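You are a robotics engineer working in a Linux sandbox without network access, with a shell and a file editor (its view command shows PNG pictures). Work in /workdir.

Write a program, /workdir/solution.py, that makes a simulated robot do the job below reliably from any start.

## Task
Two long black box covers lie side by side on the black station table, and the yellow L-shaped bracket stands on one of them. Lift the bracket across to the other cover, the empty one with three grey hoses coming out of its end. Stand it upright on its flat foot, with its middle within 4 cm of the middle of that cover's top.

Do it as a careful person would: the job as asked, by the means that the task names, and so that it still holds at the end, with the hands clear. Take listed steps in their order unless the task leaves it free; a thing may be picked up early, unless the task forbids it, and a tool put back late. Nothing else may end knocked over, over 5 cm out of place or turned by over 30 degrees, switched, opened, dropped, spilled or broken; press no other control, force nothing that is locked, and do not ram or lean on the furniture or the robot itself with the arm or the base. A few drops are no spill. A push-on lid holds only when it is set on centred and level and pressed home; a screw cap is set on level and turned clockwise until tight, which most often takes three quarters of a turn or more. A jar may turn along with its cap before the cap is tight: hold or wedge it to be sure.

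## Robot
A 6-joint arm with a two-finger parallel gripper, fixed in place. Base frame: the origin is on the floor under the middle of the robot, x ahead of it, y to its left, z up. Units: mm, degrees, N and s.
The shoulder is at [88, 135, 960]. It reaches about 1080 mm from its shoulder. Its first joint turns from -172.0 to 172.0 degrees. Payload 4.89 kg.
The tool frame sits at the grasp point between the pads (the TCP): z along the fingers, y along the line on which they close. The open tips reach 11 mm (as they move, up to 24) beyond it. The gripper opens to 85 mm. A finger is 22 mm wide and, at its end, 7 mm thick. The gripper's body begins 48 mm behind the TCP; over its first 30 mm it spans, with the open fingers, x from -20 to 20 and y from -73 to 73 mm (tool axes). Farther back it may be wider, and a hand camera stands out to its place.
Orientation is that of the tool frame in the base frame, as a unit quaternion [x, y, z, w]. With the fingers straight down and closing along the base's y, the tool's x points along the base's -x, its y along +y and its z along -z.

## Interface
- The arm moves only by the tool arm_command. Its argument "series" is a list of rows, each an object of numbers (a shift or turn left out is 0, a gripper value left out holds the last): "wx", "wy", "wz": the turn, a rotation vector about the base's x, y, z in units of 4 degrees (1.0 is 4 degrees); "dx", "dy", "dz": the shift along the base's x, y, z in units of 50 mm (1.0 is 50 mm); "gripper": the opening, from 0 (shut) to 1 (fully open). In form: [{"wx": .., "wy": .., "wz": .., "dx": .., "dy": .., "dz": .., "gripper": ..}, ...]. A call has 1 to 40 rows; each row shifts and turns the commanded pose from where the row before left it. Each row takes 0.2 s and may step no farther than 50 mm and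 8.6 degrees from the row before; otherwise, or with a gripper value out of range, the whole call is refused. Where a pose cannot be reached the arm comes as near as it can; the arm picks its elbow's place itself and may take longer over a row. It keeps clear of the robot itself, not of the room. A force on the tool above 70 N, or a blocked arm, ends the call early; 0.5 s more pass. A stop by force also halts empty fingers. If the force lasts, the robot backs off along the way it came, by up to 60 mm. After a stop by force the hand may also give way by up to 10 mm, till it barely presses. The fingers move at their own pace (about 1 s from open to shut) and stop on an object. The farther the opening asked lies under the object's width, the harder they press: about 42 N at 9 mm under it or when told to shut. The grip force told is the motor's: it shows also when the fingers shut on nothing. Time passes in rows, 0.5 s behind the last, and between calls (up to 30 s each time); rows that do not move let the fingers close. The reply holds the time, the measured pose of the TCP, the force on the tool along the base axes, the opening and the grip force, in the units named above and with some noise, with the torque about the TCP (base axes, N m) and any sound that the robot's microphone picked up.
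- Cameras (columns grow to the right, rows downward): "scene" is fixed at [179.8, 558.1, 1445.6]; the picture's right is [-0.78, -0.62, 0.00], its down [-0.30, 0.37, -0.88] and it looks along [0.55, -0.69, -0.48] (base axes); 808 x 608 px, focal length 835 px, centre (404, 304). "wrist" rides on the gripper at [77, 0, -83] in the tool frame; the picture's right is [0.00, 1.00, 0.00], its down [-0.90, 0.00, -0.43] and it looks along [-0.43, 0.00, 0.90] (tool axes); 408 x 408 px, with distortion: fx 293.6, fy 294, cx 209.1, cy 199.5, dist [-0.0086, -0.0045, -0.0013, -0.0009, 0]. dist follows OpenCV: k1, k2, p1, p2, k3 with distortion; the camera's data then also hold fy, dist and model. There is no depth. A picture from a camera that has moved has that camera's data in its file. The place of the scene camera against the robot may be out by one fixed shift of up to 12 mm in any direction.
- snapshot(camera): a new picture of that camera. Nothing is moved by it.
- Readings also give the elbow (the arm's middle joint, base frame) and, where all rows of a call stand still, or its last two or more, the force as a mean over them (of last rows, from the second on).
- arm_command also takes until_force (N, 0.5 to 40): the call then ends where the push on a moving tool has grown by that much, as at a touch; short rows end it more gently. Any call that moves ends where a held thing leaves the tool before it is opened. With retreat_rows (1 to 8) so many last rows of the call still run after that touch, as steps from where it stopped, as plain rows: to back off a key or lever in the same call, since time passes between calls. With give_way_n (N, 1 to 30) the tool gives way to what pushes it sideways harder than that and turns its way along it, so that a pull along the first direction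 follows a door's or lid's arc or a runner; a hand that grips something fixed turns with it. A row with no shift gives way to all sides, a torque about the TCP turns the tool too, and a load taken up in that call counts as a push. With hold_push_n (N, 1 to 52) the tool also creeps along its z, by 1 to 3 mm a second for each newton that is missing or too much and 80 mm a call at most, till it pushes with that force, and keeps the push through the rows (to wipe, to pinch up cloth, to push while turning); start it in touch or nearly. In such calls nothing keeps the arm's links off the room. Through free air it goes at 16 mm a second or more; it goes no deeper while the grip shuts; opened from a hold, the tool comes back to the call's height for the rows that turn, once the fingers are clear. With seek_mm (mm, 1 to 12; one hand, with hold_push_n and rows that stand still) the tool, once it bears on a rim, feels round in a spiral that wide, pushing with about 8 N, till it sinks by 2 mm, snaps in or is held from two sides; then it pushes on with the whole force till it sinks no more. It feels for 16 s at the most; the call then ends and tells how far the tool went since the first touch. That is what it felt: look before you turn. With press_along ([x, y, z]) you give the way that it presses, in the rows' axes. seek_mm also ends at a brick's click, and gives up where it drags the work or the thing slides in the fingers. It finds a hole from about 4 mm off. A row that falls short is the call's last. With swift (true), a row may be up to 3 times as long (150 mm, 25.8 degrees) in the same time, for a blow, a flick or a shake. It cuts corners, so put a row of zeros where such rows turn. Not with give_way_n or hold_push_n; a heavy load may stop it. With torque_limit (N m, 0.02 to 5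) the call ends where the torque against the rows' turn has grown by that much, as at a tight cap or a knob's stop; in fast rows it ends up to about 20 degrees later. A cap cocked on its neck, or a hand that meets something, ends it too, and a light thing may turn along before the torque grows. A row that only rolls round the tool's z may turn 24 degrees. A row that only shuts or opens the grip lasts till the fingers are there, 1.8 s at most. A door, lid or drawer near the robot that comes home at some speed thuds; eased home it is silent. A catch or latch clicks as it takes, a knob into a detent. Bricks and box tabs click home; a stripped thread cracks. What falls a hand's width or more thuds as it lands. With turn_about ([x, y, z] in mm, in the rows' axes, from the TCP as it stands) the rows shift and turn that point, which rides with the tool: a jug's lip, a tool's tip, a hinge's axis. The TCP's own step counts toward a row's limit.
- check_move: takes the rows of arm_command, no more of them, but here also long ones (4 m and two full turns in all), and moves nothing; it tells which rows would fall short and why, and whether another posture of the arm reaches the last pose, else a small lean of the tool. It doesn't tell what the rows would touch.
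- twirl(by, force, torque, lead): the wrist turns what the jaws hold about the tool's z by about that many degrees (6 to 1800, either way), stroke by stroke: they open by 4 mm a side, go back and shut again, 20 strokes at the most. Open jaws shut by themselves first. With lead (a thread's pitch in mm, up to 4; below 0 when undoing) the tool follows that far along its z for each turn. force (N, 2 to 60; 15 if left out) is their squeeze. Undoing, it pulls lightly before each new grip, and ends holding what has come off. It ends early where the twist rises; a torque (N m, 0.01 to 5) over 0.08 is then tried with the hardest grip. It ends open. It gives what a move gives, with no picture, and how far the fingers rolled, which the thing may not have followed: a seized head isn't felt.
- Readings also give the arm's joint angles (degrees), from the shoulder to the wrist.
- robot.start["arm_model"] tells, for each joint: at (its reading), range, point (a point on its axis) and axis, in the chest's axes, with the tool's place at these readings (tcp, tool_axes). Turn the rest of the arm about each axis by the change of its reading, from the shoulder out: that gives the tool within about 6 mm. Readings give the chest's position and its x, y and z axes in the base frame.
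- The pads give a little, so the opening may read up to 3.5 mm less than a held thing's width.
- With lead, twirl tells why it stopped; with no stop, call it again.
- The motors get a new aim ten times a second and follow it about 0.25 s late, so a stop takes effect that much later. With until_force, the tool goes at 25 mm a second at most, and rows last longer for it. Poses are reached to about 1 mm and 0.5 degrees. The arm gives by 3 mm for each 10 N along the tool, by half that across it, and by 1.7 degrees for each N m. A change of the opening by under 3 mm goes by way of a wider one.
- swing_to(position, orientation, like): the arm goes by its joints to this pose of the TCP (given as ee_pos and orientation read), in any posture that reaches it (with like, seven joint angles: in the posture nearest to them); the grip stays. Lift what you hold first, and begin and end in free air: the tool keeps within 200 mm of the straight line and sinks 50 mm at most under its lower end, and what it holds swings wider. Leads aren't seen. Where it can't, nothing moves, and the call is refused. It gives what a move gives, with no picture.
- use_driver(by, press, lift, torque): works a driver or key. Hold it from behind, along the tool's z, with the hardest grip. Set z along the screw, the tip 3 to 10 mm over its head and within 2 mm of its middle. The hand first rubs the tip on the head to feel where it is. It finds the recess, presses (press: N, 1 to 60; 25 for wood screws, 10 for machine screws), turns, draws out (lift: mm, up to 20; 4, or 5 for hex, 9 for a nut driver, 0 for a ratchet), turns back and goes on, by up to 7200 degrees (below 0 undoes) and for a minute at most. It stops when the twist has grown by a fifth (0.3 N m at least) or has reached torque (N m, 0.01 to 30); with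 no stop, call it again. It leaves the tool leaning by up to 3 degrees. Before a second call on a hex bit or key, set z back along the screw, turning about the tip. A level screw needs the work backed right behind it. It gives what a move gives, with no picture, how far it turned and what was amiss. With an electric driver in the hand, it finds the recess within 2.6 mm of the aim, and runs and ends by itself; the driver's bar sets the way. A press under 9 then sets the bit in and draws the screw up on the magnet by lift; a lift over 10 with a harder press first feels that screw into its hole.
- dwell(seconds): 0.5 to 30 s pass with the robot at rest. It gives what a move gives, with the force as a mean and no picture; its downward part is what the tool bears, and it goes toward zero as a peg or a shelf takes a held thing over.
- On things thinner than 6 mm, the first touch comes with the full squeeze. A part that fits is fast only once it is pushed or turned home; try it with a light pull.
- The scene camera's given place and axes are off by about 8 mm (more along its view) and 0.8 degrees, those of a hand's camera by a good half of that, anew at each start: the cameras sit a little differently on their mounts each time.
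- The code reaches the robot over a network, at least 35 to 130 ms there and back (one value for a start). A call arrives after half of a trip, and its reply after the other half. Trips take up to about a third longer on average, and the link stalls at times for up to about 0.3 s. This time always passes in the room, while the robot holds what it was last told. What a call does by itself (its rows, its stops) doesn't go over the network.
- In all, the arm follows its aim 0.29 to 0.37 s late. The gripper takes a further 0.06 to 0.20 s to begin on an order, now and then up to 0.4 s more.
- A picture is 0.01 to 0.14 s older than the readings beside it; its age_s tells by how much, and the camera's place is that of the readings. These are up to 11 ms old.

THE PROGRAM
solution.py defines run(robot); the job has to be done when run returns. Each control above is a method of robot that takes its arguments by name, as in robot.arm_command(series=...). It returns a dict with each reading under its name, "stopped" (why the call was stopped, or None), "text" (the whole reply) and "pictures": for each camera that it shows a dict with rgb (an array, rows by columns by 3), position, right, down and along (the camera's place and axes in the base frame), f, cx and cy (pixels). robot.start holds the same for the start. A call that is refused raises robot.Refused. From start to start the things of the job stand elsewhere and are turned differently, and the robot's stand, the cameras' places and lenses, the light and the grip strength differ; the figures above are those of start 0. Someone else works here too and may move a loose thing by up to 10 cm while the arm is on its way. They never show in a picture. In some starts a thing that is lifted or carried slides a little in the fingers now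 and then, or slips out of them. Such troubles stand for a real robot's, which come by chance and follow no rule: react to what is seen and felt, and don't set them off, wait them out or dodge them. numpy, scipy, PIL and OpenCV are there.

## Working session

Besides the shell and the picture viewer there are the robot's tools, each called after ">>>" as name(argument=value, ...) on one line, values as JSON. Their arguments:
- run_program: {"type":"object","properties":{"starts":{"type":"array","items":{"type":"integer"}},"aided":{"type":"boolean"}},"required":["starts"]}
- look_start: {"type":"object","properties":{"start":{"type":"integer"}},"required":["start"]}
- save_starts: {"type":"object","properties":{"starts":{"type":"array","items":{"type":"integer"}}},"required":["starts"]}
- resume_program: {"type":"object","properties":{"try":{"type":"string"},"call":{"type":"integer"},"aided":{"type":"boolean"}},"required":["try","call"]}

Start 0 reads:
time: 0.0
ee_pos: [591.7, 28.4, 1152.1]
orientation: [0.0, 1.0, 0.0, 0.0]
wrist_force: [-0.1, -0.2, -0.2]
ft_torque: [0.0, -0.05, 0.01]
gripper_width: 85.2
grasp_force: 0.0
joint angles: [-11.5, 3.1, 0.0, 85.4, 88.6, 90.0, -11.5]
elbow: [83.5, 1.8, 1384.1]
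chest position: [-0.0, -0.1, 959.9]
chest axes: [[1.0, 0.0, 0.0], [0.0, 1.0, 0.0], [0.0, 0.0, 1.0]]
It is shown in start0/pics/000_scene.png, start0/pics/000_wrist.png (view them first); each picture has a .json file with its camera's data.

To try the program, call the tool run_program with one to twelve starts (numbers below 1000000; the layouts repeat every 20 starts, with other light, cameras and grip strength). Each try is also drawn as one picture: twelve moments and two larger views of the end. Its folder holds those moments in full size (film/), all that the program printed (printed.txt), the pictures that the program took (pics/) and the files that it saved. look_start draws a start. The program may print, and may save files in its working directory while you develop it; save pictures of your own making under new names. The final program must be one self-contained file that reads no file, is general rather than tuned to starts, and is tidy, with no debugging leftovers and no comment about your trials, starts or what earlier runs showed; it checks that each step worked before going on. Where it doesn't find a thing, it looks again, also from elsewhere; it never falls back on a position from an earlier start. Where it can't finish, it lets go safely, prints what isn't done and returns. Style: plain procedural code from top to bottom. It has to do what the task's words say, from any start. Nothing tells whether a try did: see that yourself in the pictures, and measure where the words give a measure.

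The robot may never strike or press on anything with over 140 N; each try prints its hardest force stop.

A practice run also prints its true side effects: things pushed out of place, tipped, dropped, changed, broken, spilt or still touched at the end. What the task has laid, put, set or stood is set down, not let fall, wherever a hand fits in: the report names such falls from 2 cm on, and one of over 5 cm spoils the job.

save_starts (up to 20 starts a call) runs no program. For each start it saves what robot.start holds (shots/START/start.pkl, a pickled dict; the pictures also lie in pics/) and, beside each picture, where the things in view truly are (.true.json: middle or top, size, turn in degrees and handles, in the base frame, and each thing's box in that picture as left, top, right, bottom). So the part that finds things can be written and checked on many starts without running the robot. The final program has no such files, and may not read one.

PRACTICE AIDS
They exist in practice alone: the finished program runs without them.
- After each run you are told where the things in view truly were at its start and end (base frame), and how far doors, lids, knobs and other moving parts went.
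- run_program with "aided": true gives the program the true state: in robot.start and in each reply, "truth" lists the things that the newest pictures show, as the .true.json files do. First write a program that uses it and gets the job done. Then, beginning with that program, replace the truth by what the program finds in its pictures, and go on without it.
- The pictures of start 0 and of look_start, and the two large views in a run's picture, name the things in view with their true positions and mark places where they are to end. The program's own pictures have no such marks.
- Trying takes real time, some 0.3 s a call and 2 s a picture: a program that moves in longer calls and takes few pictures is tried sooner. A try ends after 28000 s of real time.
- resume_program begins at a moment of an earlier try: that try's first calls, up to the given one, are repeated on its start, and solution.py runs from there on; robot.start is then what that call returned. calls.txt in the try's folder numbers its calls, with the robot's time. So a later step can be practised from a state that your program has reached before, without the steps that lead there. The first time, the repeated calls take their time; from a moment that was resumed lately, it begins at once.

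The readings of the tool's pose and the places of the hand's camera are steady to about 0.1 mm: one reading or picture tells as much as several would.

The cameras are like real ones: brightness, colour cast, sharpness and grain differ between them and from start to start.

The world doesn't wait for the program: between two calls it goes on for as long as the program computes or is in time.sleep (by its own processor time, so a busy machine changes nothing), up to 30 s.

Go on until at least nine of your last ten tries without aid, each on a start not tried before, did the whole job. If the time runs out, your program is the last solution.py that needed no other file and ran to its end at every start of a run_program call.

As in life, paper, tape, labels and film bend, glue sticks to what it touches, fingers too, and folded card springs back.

```bash
cd /workdir; ls -laR . | head -50; cat start0/pics/*.json
```

```text
.:
total 16
drwxr-xr-x  4 agent agent 4096 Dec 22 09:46 .
drwxr-xr-x 22 root  root  4096 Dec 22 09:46 ..
drwxr-xr-x  2 agent agent 4096 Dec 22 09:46 pics
drwxr-xr-x  3 agent agent 4096 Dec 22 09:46 start0

./pics:
total 8
drwxr-xr-x 2 agent agent 4096 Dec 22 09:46 .
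drwxr-xr-x 4 agent agent 4096 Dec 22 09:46 ..

./start0:
total 12
drwxr-xr-x 3 agent agent 4096 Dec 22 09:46 .
drwxr-xr-x 4 agent agent 4096 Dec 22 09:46 ..
drwxr-xr-x 2 agent agent 4096 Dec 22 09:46 pics

./start0/pics:
total 864
drwxr-xr-x 2 agent agent   4096 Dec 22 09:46 .
drwxr-xr-x 3 agent agent   4096 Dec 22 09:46 ..
-rw-r--r-- 1 agent agent    196 Jan  1  1970 000_scene.json
-rw-r--r-- 1 agent agent 669176 Jan  1  1970 000_scene.png
-rw-r--r-- 1 agent agent    269 Jan  1  1970 000_wrist.json
-rw-r--r-- 1 agent agent 196391 Jan  1  1970 000_wrist.png
{"position": [179.8, 558.1, 1445.6], "right": [-0.7828, -0.6223, 0.0], "down": [-0.2961, 0.3725, -0.8795], "along": [0.5473, -0.6885, -0.4758], "f": 835.2, "cx": 404.0, "cy": 304.0, "age_s": 0.11}{"position": [514.6, 29.7, 1235.8], "right": [-0.0018, 1.0, 0.0004], "down": [0.9028, 0.0015, 0.43], "along": [0.43, 0.0011, -0.9028], "f": 293.6, "cx": 209.1, "cy": 199.5, "fy": 294.0, "dist": [-0.0086, -0.0045, -0.0013, -0.0009, 0], "model": "radial", "age_s": 0.115}
```

View /workdir/start0/pics/000_scene.png

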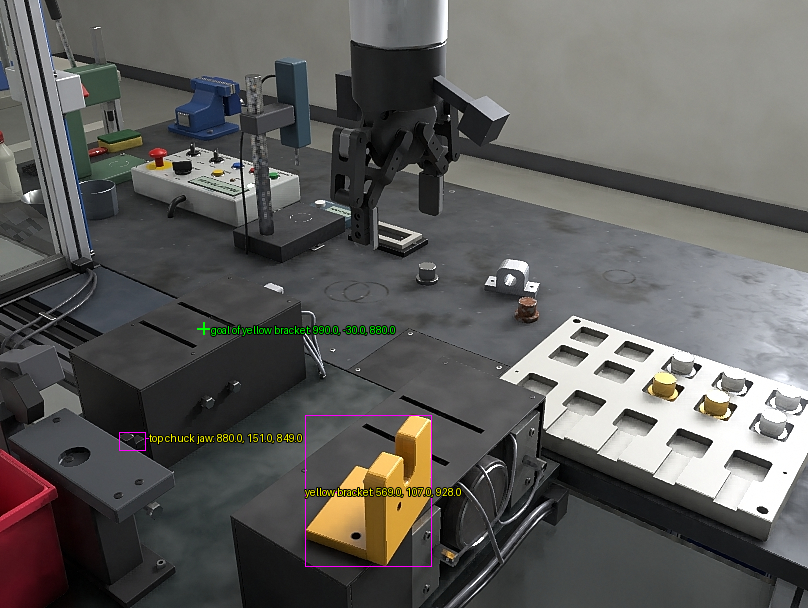

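View /workdir/start0/pics/000_wrist.png

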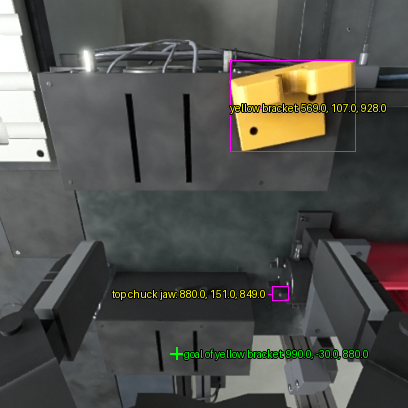

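>>> save_starts(starts=[0,1,2,3,4,5,6,7,8,9,10,11,12,13,14,15,16,17,18,19])

```text
shots/0: start.pkl, pics/000_scene.true.json, pics/000_wrist.true.json
shots/1: start.pkl, pics/000_scene.true.json, pics/000_wrist.true.json
shots/2: start.pkl, pics/000_scene.true.json, pics/000_wrist.true.json
shots/3: start.pkl, pics/000_scene.true.json, pics/000_wrist.true.json
shots/4: start.pkl, pics/000_scene.true.json, pics/000_wrist.true.json
shots/5: start.pkl, pics/000_scene.true.json, pics/000_wrist.true.json
shots/6: start.pkl, pics/000_scene.true.json, pics/000_wrist.true.json
shots/7: start.pkl, pics/000_scene.true.json, pics/000_wrist.true.json
shots/8: start.pkl, pics/000_scene.true.json, pics/000_wrist.true.json
shots/9: start.pkl, pics/000_scene.true.json, pics/000_wrist.true.json
shots/10: start.pkl, pics/000_scene.true.json, pics/000_wrist.true.json
shots/11: start.pkl, pics/000_scene.true.json, pics/000_wrist.true.json
shots/12: start.pkl, pics/000_scene.true.json, pics/000_wrist.true.json
shots/13: start.pkl, pics/000_scene.true.json, pics/000_wrist.true.json
shots/14: start.pkl, pics/000_scene.true.json, pics/000_wrist.true.json
shots/15: start.pkl, pics/000_scene.true.json, pics/000_wrist.true.json
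shots/16: start.pkl, pics/000_scene.true.json, pics/000_wrist.true.json
shots/17: start.pkl, pics/000_scene.true.json, pics/000_wrist.true.json
shots/18: start.pkl, pics/000_scene.true.json, pics/000_wrist.true.json
shots/19: start.pkl, pics/000_scene.true.json, pics/000_wrist.true.json
```

```bash
cd /workdir; ls -R shots/0; cat shots/0/pics/*.true.json; python3 -c "
import pickle
s=pickle.load(open('shots/0/start.pkl','rb'))
for k,v in s.items():
    if k!='pictures': print(k,':',v)
for k,v in s['pictures'].items():
    print(k,{a:(b if a!='rgb' else b.shape) for a,b in v.items()})
"; nproc; python3 -c "import cv2,scipy,numpy;print(cv2.__version__,scipy.__version__,numpy.__version__)"
```

```text
shots/0:
pics
start.pkl

shots/0/pics:
000_scene.json
000_scene.png
000_scene.true.json
000_wrist.json
000_wrist.png
000_wrist.true.json
{"time_s": 0.0, "things": [{"name": "yellow bracket", "centre": [569.0, 107.0, 928.0], "size": [100.0, 82.0, 96.0], "yaw": 102.0, "tilt": 0, "foot_top_z": [880.0, 976.0], "box": [305, 415, 431, 566]}, {"name": "right black cover", "top": [990.0, -30.0, 880.0], "size": [120.0, 240.0], "yaw": 0.0}, {"name": "top chuck jaw", "centre": [880.0, 151.0, 849.0], "moves": "slides", "axis": [0.0, 0.0, -1.0], "now": 0.0, "shut_open": [0.0, 12.0], "box": [119, 432, 145, 450]}]}{"time_s": 0.0, "things": [{"name": "yellow bracket", "centre": [569.0, 107.0, 928.0], "size": [100.0, 82.0, 96.0], "yaw": 102.0, "tilt": 0, "foot_top_z": [880.0, 976.0], "box": [230, 60, 355, 151]}, {"name": "right black cover", "top": [990.0, -30.0, 880.0], "size": [120.0, 240.0], "yaw": 0.0}, {"name": "top chuck jaw", "centre": [880.0, 151.0, 849.0], "moves": "slides", "axis": [0.0, 0.0, -1.0], "now": 0.0, "shut_open": [0.0, 12.0], "box": [272, 286, 288, 300]}]}stopped : None
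text : time: 0.0
ee_pos: [591.7, 28.4, 1152.1]
orientation: [0.0, 1.0, 0.0, 0.0]
wrist_force: [-0.1, -0.2, -0.2]
ft_torque: [0.0, -0.05, 0.01]
gripper_width: 85.2
grasp_force: 0.0
joint angles: [-11.5, 3.1, 0.0, 85.4, 88.6, 90.0, -11.5]
elbow: [83.5, 1.8, 1384.1]
chest position: [-0.0, -0.1, 959.9]
chest axes: [[1.0, 0.0, 0.0], [0.0, 1.0, 0.0], [0.0, 0.0, 1.0]]
time : 0.0
ee_pos : [591.7, 28.4, 1152.1]
orientation : [0.0, 1.0, 0.0, 0.0]
wrist_force : [-0.1, -0.2, -0.2]
ft_torque : [0.0, -0.05, 0.01]
gripper_width : 85.2
grasp_force : 0.0
joint angles : [-11.5, 3.1, 0.0, 85.4, 88.6, 90.0, -11.5]
elbow : [83.5, 1.8, 1384.1]
chest position : [-0.0, -0.1, 959.9]
chest axes : [[1.0, 0.0, 0.0], [0.0, 1.0, 0.0], [0.0, 0.0, 1.0]]
arm_model : {'at': [-11.52, 3.15, 0.0, 85.43, 88.58, 90.01, -11.54], 'range': [[-170.0, 170.0], [-95.0, 112.0], [0.0, 0.0], [2.0, 164.0], [-66.0, 273.0], [-170.0, 170.0], [-175.0, 175.0]], 'point': [[60.0, 0.0, 0.0], [87.6, 135.2, 0.0], [87.6, 135.2, 0.0], [84.3, 2.2, 424.4], [468.2, -76.1, 434.1], [493.6, 48.4, 434.1], [591.6, 28.4, 334.1]], 'axis': [[0.0, 0.0, 1.0], [0.1997, 0.9798, 0.0], [0.0, 0.0, 0.0], [0.1997, 0.9798, 0.0], [-0.1997, -0.9798, 0.0], [-0.9799, 0.1997, -0.0001], [0.0001, -0.0001, -1.0]], 'slides': [False, False, False, False, False, False, False], 'tcp': [591.6, 28.4, 192.1], 'tool_axes': [[-1.0, -0.0003, -0.0001], [-0.0003, 1.0, -0.0001], [0.0001, -0.0001, -1.0]]}
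scene {'position': array([ 179.8,  558.1, 1445.6]), 'right': array([-0.7828, -0.6223,  0.    ]), 'down': array([-0.2961,  0.3725, -0.8795]), 'along': array([ 0.5473, -0.6885, -0.4758]), 'f': 835.2, 'cx': 404.0, 'cy': 304.0, 'age_s': 0.11, 'rgb': (608, 808, 3)}
wrist {'position': array([ 514.6,   29.7, 1235.8]), 'right': array([-1.8e-03,  1.0e+00,  4.0e-04]), 'down': array([0.9028, 0.0015, 0.43  ]), 'along': array([ 0.43  ,  0.0011, -0.9028]), 'f': 293.6, 'cx': 209.1, 'cy': 199.5, 'fy': 294.0, 'dist': array([-0.0086, -0.0045, -0.0013, -0.0009,  0.    ]), 'model': 'radial', 'age_s': 0.115, 'rgb': (408, 408, 3)}
2
4.12.0 1.16.1 2.3.5
```

```bash
cd /workdir; python3 -c "
import pickle,json,cv2,numpy as np
for i in range(20):
    s=pickle.load(open(f'shots/{i}/start.pkl','rb'))
    print(i,s['ee_pos'],s['orientation'],s['chest position'] if 'chest position' in s else '',s['pictures']['scene']['position'],s['pictures']['scene']['along'],s['pictures']['scene']['f'])
    print('   ',open(f'shots/{i}/pics/000_scene.true.json').read())
for cam,sz,n in (('scene',(606,456),3),('wrist',(408,408),5)):
    ims=[]
    for i in range(20):
        s=pickle.load(open(f'shots/{i}/start.pkl','rb'))
        im=cv2.resize(s['pictures'][cam]['rgb'][:,:,::-1].copy(),sz,interpolation=cv2.INTER_AREA)
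        cv2.putText(im,str(i),(5,25),0,1,(0,255,0),2)
        ims.append(im)
    if cam=='wrist':
        cv2.imwrite('m_wrist.png',np.vstack([np.hstack(ims[j:j+5]) for j in range(0,20,5)]))
    else:
        ims+= [ims[0]*0]*7
        for k in range(3):
            cv2.imwrite(f'm_scene{k}.png',np.vstack([np.hstack(ims[k*9+j:k*9+j+3]) for j in range(0,9,3)]))
"
```

```text
0 [591.7, 28.4, 1152.1] [0.0, 1.0, 0.0, 0.0] [-0.0, -0.1, 959.9] [ 179.8  558.1 1445.6] [ 0.5473 -0.6885 -0.4758] 835.2
    {"time_s": 0.0, "things": [{"name": "yellow bracket", "centre": [569.0, 107.0, 928.0], "size": [100.0, 82.0, 96.0], "yaw": 102.0, "tilt": 0, "foot_top_z": [880.0, 976.0], "box": [305, 415, 431, 566]}, {"name": "right black cover", "top": [990.0, -30.0, 880.0], "size": [120.0, 240.0], "yaw": 0.0}, {"name": "top chuck jaw", "centre": [880.0, 151.0, 849.0], "moves": "slides", "axis": [0.0, 0.0, -1.0], "now": 0.0, "shut_open": [0.0, 12.0], "box": [119, 432, 145, 450]}]}
1 [416.1, -375.5, 1180.1] [0.0, 1.0, 0.0, 0.0] [-0.0, 0.1, 960.1] [  882.2 -1016.1  1459.7] [-0.4586  0.6542 -0.6014] 671.1
    {"time_s": 0.0, "things": [{"name": "yellow bracket", "centre": [498.0, -310.0, 928.0], "size": [100.0, 82.0, 96.0], "yaw": -93.0, "tilt": 0, "foot_top_z": [880.0, 976.0], "box": [419, 222, 507, 312]}, {"name": "right black cover", "top": [644.0, -686.0, 880.0], "size": [120.0, 240.0], "yaw": -45.0}, {"name": "top chuck jaw", "centre": [694.0, -480.0, 849.0], "moves": "slides", "axis": [0.0, 0.0, -1.0], "now": 0.0, "shut_open": [0.0, 12.0], "box": [515, 416, 538, 437]}]}
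2 [406.7, 439.0, 1091.5] [0.0, 1.0, 0.0, 0.0] [-0.1, 0.1, 959.9] [1282.9  308.3 1641.2] [-0.6327 -0.1615 -0.7573] 636.9
    {"time_s": 0.0, "things": [{"name": "yellow bracket", "centre": [630.0, 126.0, 928.0], "size": [100.0, 82.0, 96.0], "yaw": 13.0, "tilt": 0, "foot_top_z": [880.0, 976.0], "box": [367, 230, 422, 317]}, {"name": "right black cover", "top": [990.0, 20.0, 880.0], "size": [120.0, 240.0], "yaw": 0.0}]}
3 [555.7, 31.1, 1185.7] [0.0, 1.0, 0.0, 0.0] [0.0, -0.2, 960.1] [ 860.6 -569.6 1572.1] [-0.1207  0.7306 -0.6721] 803.7
    {"time_s": 0.0, "things": [{"name": "yellow bracket", "centre": [668.0, 136.0, 928.0], "size": [100.0, 82.0, 96.0], "yaw": 114.0, "tilt": 0, "foot_top_z": [880.0, 976.0], "box": [303, 234, 387, 346]}, {"name": "right black cover", "top": [1040.0, 20.0, 880.0], "size": [120.0, 240.0], "yaw": 0.0}]}
4 [526.3, 192.5, 1084.2] [0.0, 1.0, 0.0, 0.0] [-0.1, -0.0, 960.0] [1241.1 -112.3 1641. ] [-0.6075  0.2006 -0.7686] 620.2
    {"time_s": 0.0, "things": [{"name": "yellow bracket", "centre": [581.0, 89.0, 928.0], "size": [100.0, 82.0, 96.0], "yaw": -86.0, "tilt": 0, "foot_top_z": [880.0, 976.0], "box": [357, 230, 434, 296]}, {"name": "right black cover", "top": [990.0, -30.0, 880.0], "size": [120.0, 240.0], "yaw": 0.0}, {"name": "top chuck jaw", "centre": [880.0, 151.0, 849.0], "moves": "slides", "axis": [0.0, 0.0, -1.0], "now": 0.0, "shut_open": [0.0, 12.0], "box": [491, 414, 511, 432]}, {"name": "left chuck jaw", "centre": [854.0, 151.0, 804.0], "moves": "slides", "axis": [0.87, 0.0, 0.5], "now": 0.0, "shut_open": [0.0, 12.0], "box": [483, 414, 498, 432]}]}
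5 [535.4, -166.4, 1189.2] [0.0, 1.0, 0.0, 0.001] [-0.1, 0.1, 960.0] [1109.7 -769.9 1450.6] [-0.7012  0.3834 -0.601 ] 656.1
    {"time_s": 0.0, "things": [{"name": "yellow bracket", "centre": [453.0, -312.0, 928.0], "size": [100.0, 82.0, 96.0], "yaw": -180.0, "tilt": 0, "foot_top_z": [880.0, 976.0], "box": [416, 222, 498, 313]}, {"name": "right black cover", "top": [644.0, -686.0, 880.0], "size": [120.0, 240.0], "yaw": -45.0}]}
6 [419.7, -383.6, 1162.1] [0.0, 1.0, 0.0, 0.0] [-0.1, 0.0, 959.7] [1413.2 -428.1 1527.1] [-0.7355  0.36   -0.5739] 797.4
    {"time_s": 0.0, "things": [{"name": "yellow bracket", "centre": [652.0, 60.0, 928.0], "size": [100.0, 82.0, 96.0], "yaw": 19.0, "tilt": 0, "foot_top_z": [880.0, 976.0], "box": [429, 236, 527, 344]}, {"name": "right black cover", "top": [1040.0, -30.0, 880.0], "size": [120.0, 240.0], "yaw": 0.0}, {"name": "brass spigot", "centre": [453.0, -410.0, 783.0], "size": [40.0, 40.0, 30.0], "yaw": 0.0, "tilt": 0, "foot_top_z": [768.0, 798.0], "box": [104, 365, 134, 394]}, {"name": "steel spigot", "centre": [381.0, -410.0, 783.0], "size": [40.0, 40.0, 30.0], "yaw": 0.0, "tilt": 0, "foot_top_z": [768.0, 798.0], "box": [96, 337, 125, 365]}, {"name": "hand brush", "centre": [291.0, -520.0, 789.0], "size": [284.0, 36.0, 78.0], "yaw": 90.0, "tilt": 0, "foot_top_z": [750.0, 828.0], "handles": [[291.0, -605.0, 813.0]], "box": [0, 298, 119, 339]}, {"name": "steel spigot", "centre": [453.0, -478.0, 783.0], "size": [40.0, 40.0, 30.0], "yaw": 0.0, "tilt": 0, "foot_top_z": [768.0, 798.0], "box": [54, 378, 85, 408]}, {"name": "steel spigot", "centre": [381.0, -478.0, 783.0], "size": [40.0, 40.0, 30.0], "yaw": 0.0, "tilt": 0, "foot_top_z": [768.0, 798.0], "box": [48, 349, 78, 378]}, {"name": "brass spigot", "centre": [525.0, -410.0, 783.0], "size": [40.0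, 40.0, 30.0], "yaw": 0.0, "tilt": 0, "foot_top_z": [768.0, 798.0], "box": [113, 395, 144, 426]}, {"name": "steel spigot", "centre": [525.0, -478.0, 783.0], "size": [40.0, 40.0, 30.0], "yaw": 0.0, "tilt": 0, "foot_top_z": [768.0, 798.0], "box": [60, 410, 93, 442]}, {"name": "parts pallet", "centre": [525.0, -378.0, 765.0], "size": [390.0, 290.0, 30.0], "yaw": 0.0, "tilt": 0, "foot_top_z": [750.0, 780.0], "box": [26, 307, 299, 562]}]}
7 [559.0, -41.2, 1164.3] [0.0, 1.0, 0.0, 0.0] [0.1, 0.1, 960.1] [1274.9  265.6 1615.9] [-0.5615 -0.3036 -0.7697] 626.8
    {"time_s": 0.0, "things": [{"name": "yellow bracket", "centre": [644.0, 98.0, 928.0], "size": [100.0, 82.0, 96.0], "yaw": -123.0, "tilt": 0, "foot_top_z": [880.0, 976.0], "box": [466, 228, 546, 317]}, {"name": "right black cover", "top": [1040.0, -30.0, 880.0], "size": [120.0, 240.0], "yaw": 0.0}]}
8 [532.3, -173.8, 1165.7] [0.0, 1.0, 0.0, 0.0] [0.0, -0.2, 959.9] [1082.6 -306.5 1715.1] [-0.4432  0.3693 -0.8168] 663.6
    {"time_s": 0.0, "things": [{"name": "yellow bracket", "centre": [597.0, 88.0, 928.0], "size": [100.0, 82.0, 96.0], "yaw": 27.0, "tilt": 0, "foot_top_z": [880.0, 976.0], "box": [369, 228, 450, 324]}, {"name": "right black cover", "top": [990.0, -30.0, 880.0], "size": [120.0, 240.0], "yaw": 0.0}]}
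9 [613.3, 99.8, 1126.9] [0.0, 1.0, 0.0, 0.0] [-0.0, -0.0, 960.0] [ 951.3 -543.2 1606.4] [-0.2082  0.6566 -0.7249] 826.1
    {"time_s": 0.0, "things": [{"name": "yellow bracket", "centre": [657.0, 122.0, 928.0], "size": [100.0, 82.0, 96.0], "yaw": 143.0, "tilt": 0, "foot_top_z": [880.0, 976.0], "box": [296, 207, 404, 317]}, {"name": "right black cover", "top": [1040.0, -30.0, 880.0], "size": [120.0, 240.0], "yaw": 0.0}, {"name": "top chuck jaw", "centre": [930.0, 151.0, 849.0], "moves": "slides", "axis": [0.0, 0.0, -1.0], "now": 0.0, "shut_open": [0.0, 12.0], "box": [569, 315, 585, 341]}, {"name": "left chuck jaw", "centre": [904.0, 151.0, 804.0], "moves": "slides", "axis": [0.87, 0.0, 0.5], "now": 0.0, "shut_open": [0.0, 12.0], "box": [540, 337, 560, 358]}]}
10 [322.4, 343.9, 1161.2] [0.0, 1.0, 0.0, 0.0] [0.0, 0.1, 960.0] [1276.     9.3 1692.9] [-0.6244  0.0633 -0.7785] 592.9
    {"time_s": 0.0, "things": [{"name": "yellow bracket", "centre": [635.0, 101.0, 928.0], "size": [100.0, 82.0, 96.0], "yaw": -71.0, "tilt": 0, "foot_top_z": [880.0, 976.0], "box": [389, 270, 465, 333]}, {"name": "right black cover", "top": [990.0, -30.0, 880.0], "size": [120.0, 240.0], "yaw": 0.0}]}
11 [477.5, 183.3, 1127.2] [0.0, 1.0, 0.0, 0.0] [0.0, -0.0, 959.9] [1146.1 -175.4 1685.8] [-0.4611  0.3243 -0.826 ] 651.2
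    {"time_s": 0.0, "things": [{"name": "yellow bracket", "centre": [644.0, 138.0, 928.0], "size": [100.0, 82.0, 96.0], "yaw": -87.0, "tilt": 0, "foot_top_z": [880.0, 976.0], "box": [345, 237, 430, 317]}, {"name": "right black cover", "top": [990.0, -30.0, 880.0], "size": [120.0, 240.0], "yaw": 0.0}]}
12 [494.5, 337.6, 1165.8] [0.0, 1.0, 0.0, 0.0] [0.1, 0.1, 960.1] [1084.8  677.5 1553.8] [-0.7351 -0.1761 -0.6547] 711.4
    {"time_s": 0.0, "things": [{"name": "yellow bracket", "centre": [331.0, 421.0, 928.0], "size": [100.0, 82.0, 96.0], "yaw": 47.0, "tilt": 0, "foot_top_z": [880.0, 976.0], "box": [309, 215, 391, 320]}, {"name": "right black cover", "top": [686.0, 643.0, 880.0], "size": [120.0, 240.0], "yaw": 45.0}]}
13 [543.3, 169.8, 1177.8] [0.0, 1.0, 0.0, 0.0] [-0.1, 0.1, 959.8] [ 166.   876.  1646.1] [ 0.3747 -0.5583 -0.7402] 723.9
    {"time_s": 0.0, "things": [{"name": "yellow bracket", "centre": [331.0, 465.0, 928.0], "size": [100.0, 82.0, 96.0], "yaw": -29.0, "tilt": 0, "foot_top_z": [880.0, 976.0], "box": [435, 403, 539, 521]}, {"name": "right black cover", "top": [686.0, 643.0, 880.0], "size": [120.0, 240.0], "yaw": 45.0}, {"name": "brass spigot", "centre": [590.0, 10.0, 783.0], "size": [40.0, 40.0, 30.0], "yaw": 45.0, "tilt": 0, "foot_top_z": [768.0, 798.0], "box": [471, 221, 494, 245]}, {"name": "parts pallet", "centre": [568.0, 33.0, 765.0], "size": [390.0, 290.0, 30.0], "yaw": 45.0, "tilt": 0, "foot_top_z": [750.0, 780.0], "box": [364, 182, 626, 337]}, {"name": "brass spigot", "centre": [540.0, -40.0, 783.0], "size": [40.0, 40.0, 30.0], "yaw": 45.0, "tilt": 0, "foot_top_z": [768.0, 798.0], "box": [510, 216, 533, 239]}]}
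14 [602.7, 48.2, 1088.9] [0.0, 1.0, 0.0, 0.001] [0.1, 0.0, 960.0] [ 905.4  537.6 1666.3] [-0.2284 -0.5356 -0.813 ] 758.1
    {"time_s": 0.0, "things": [{"name": "yellow bracket", "centre": [621.0, 122.0, 928.0], "size": [100.0, 82.0, 96.0], "yaw": 55.0, "tilt": 0, "foot_top_z": [880.0, 976.0], "box": [461, 282, 550, 398]}, {"name": "right black cover", "top": [990.0, 20.0, 880.0], "size": [120.0, 240.0], "yaw": 0.0}, {"name": "top chuck jaw", "centre": [880.0, 201.0, 849.0], "moves": "slides", "axis": [0.0, 0.0, -1.0], "now": 0.0, "shut_open": [0.0, 12.0], "box": [314, 493, 332, 517]}, {"name": "left chuck jaw", "centre": [854.0, 201.0, 804.0], "moves": "slides", "axis": [0.87, 0.0, 0.5], "now": 0.0, "shut_open": [0.0, 12.0], "box": [336, 499, 358, 510]}, {"name": "right chuck jaw", "centre": [907.0, 201.0, 804.0], "moves": "slides", "axis": [-0.87, 0.0, 0.5], "now": 0.0, "shut_open": [0.0, 12.0], "box": [294, 515, 310, 534]}]}
15 [581.2, -129.6, 1180.5] [0.0, 1.0, 0.0, 0.0] [-0.1, 0.0, 959.9] [1131.  -287.2 1649.7] [-0.4853  0.3839 -0.7856] 662.0
    {"time_s": 0.0, "things": [{"name": "yellow bracket", "centre": [638.0, 140.0, 928.0], "size": [100.0, 82.0, 96.0], "yaw": -79.0, "tilt": 0, "foot_top_z": [880.0, 976.0], "box": [387, 220, 474, 308]}, {"name": "right black cover", "top": [990.0, -30.0, 880.0], "size": [120.0, 240.0], "yaw": 0.0}]}
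16 [337.1, 337.0, 1136.8] [0.0, 1.0, 0.0, 0.0] [-0.2, 0.1, 959.9] [1018.4  573.5 1690. ] [-0.3807 -0.4803 -0.7902] 688.9
    {"time_s": 0.0, "things": [{"name": "yellow bracket", "centre": [629.0, 188.0, 928.0], "size": [100.0, 82.0, 96.0], "yaw": 176.0, "tilt": 0, "foot_top_z": [880.0, 976.0], "box": [404, 275, 497, 389]}, {"name": "right black cover", "top": [990.0, 20.0, 880.0], "size": [120.0, 240.0], "yaw": 0.0}]}
17 [418.5, 372.7, 1163.9] [0.0, 1.0, 0.0, 0.0] [-0.0, 0.1, 959.8] [ 724.5  863.4 1704.5] [-0.2902 -0.4408 -0.8494] 577.2
    {"time_s": 0.0, "things": [{"name": "yellow bracket", "centre": [305.0, 490.0, 928.0], "size": [100.0, 82.0, 96.0], "yaw": 73.0, "tilt": 0, "foot_top_z": [880.0, 976.0], "box": [460, 234, 536, 325]}, {"name": "right black cover", "top": [686.0, 643.0, 880.0], "size": [120.0, 240.0], "yaw": 45.0}]}
18 [455.3, 325.7, 1152.0] [0.0, 1.0, 0.0, 0.0] [-0.1, 0.0, 960.0] [1324.   -82.5 1531.2] [-0.7126  0.1642 -0.6821] 627.1
    {"time_s": 0.0, "things": [{"name": "yellow bracket", "centre": [638.0, 108.0, 928.0], "size": [100.0, 82.0, 96.0], "yaw": 106.0, "tilt": 0, "foot_top_z": [880.0, 976.0], "box": [371, 217, 457, 318]}, {"name": "right black cover", "top": [990.0, -30.0, 880.0], "size": [120.0, 240.0], "yaw": 0.0}]}
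19 [585.1, -104.8, 1106.5] [0.0, 1.0, 0.0, 0.0] [-0.1, -0.1, 960.0] [ 970.3 -708.6 1641.8] [-0.5039  0.3492 -0.79  ] 588.4
    {"time_s": 0.0, "things": [{"name": "yellow bracket", "centre": [484.0, -313.0, 928.0], "size": [100.0, 82.0, 96.0], "yaw": 139.0, "tilt": 0, "foot_top_z": [880.0, 976.0], "box": [401, 227, 455, 314]}, {"name": "right black cover", "top": [644.0, -686.0, 880.0], "size": [120.0, 240.0], "yaw": -45.0}]}
```

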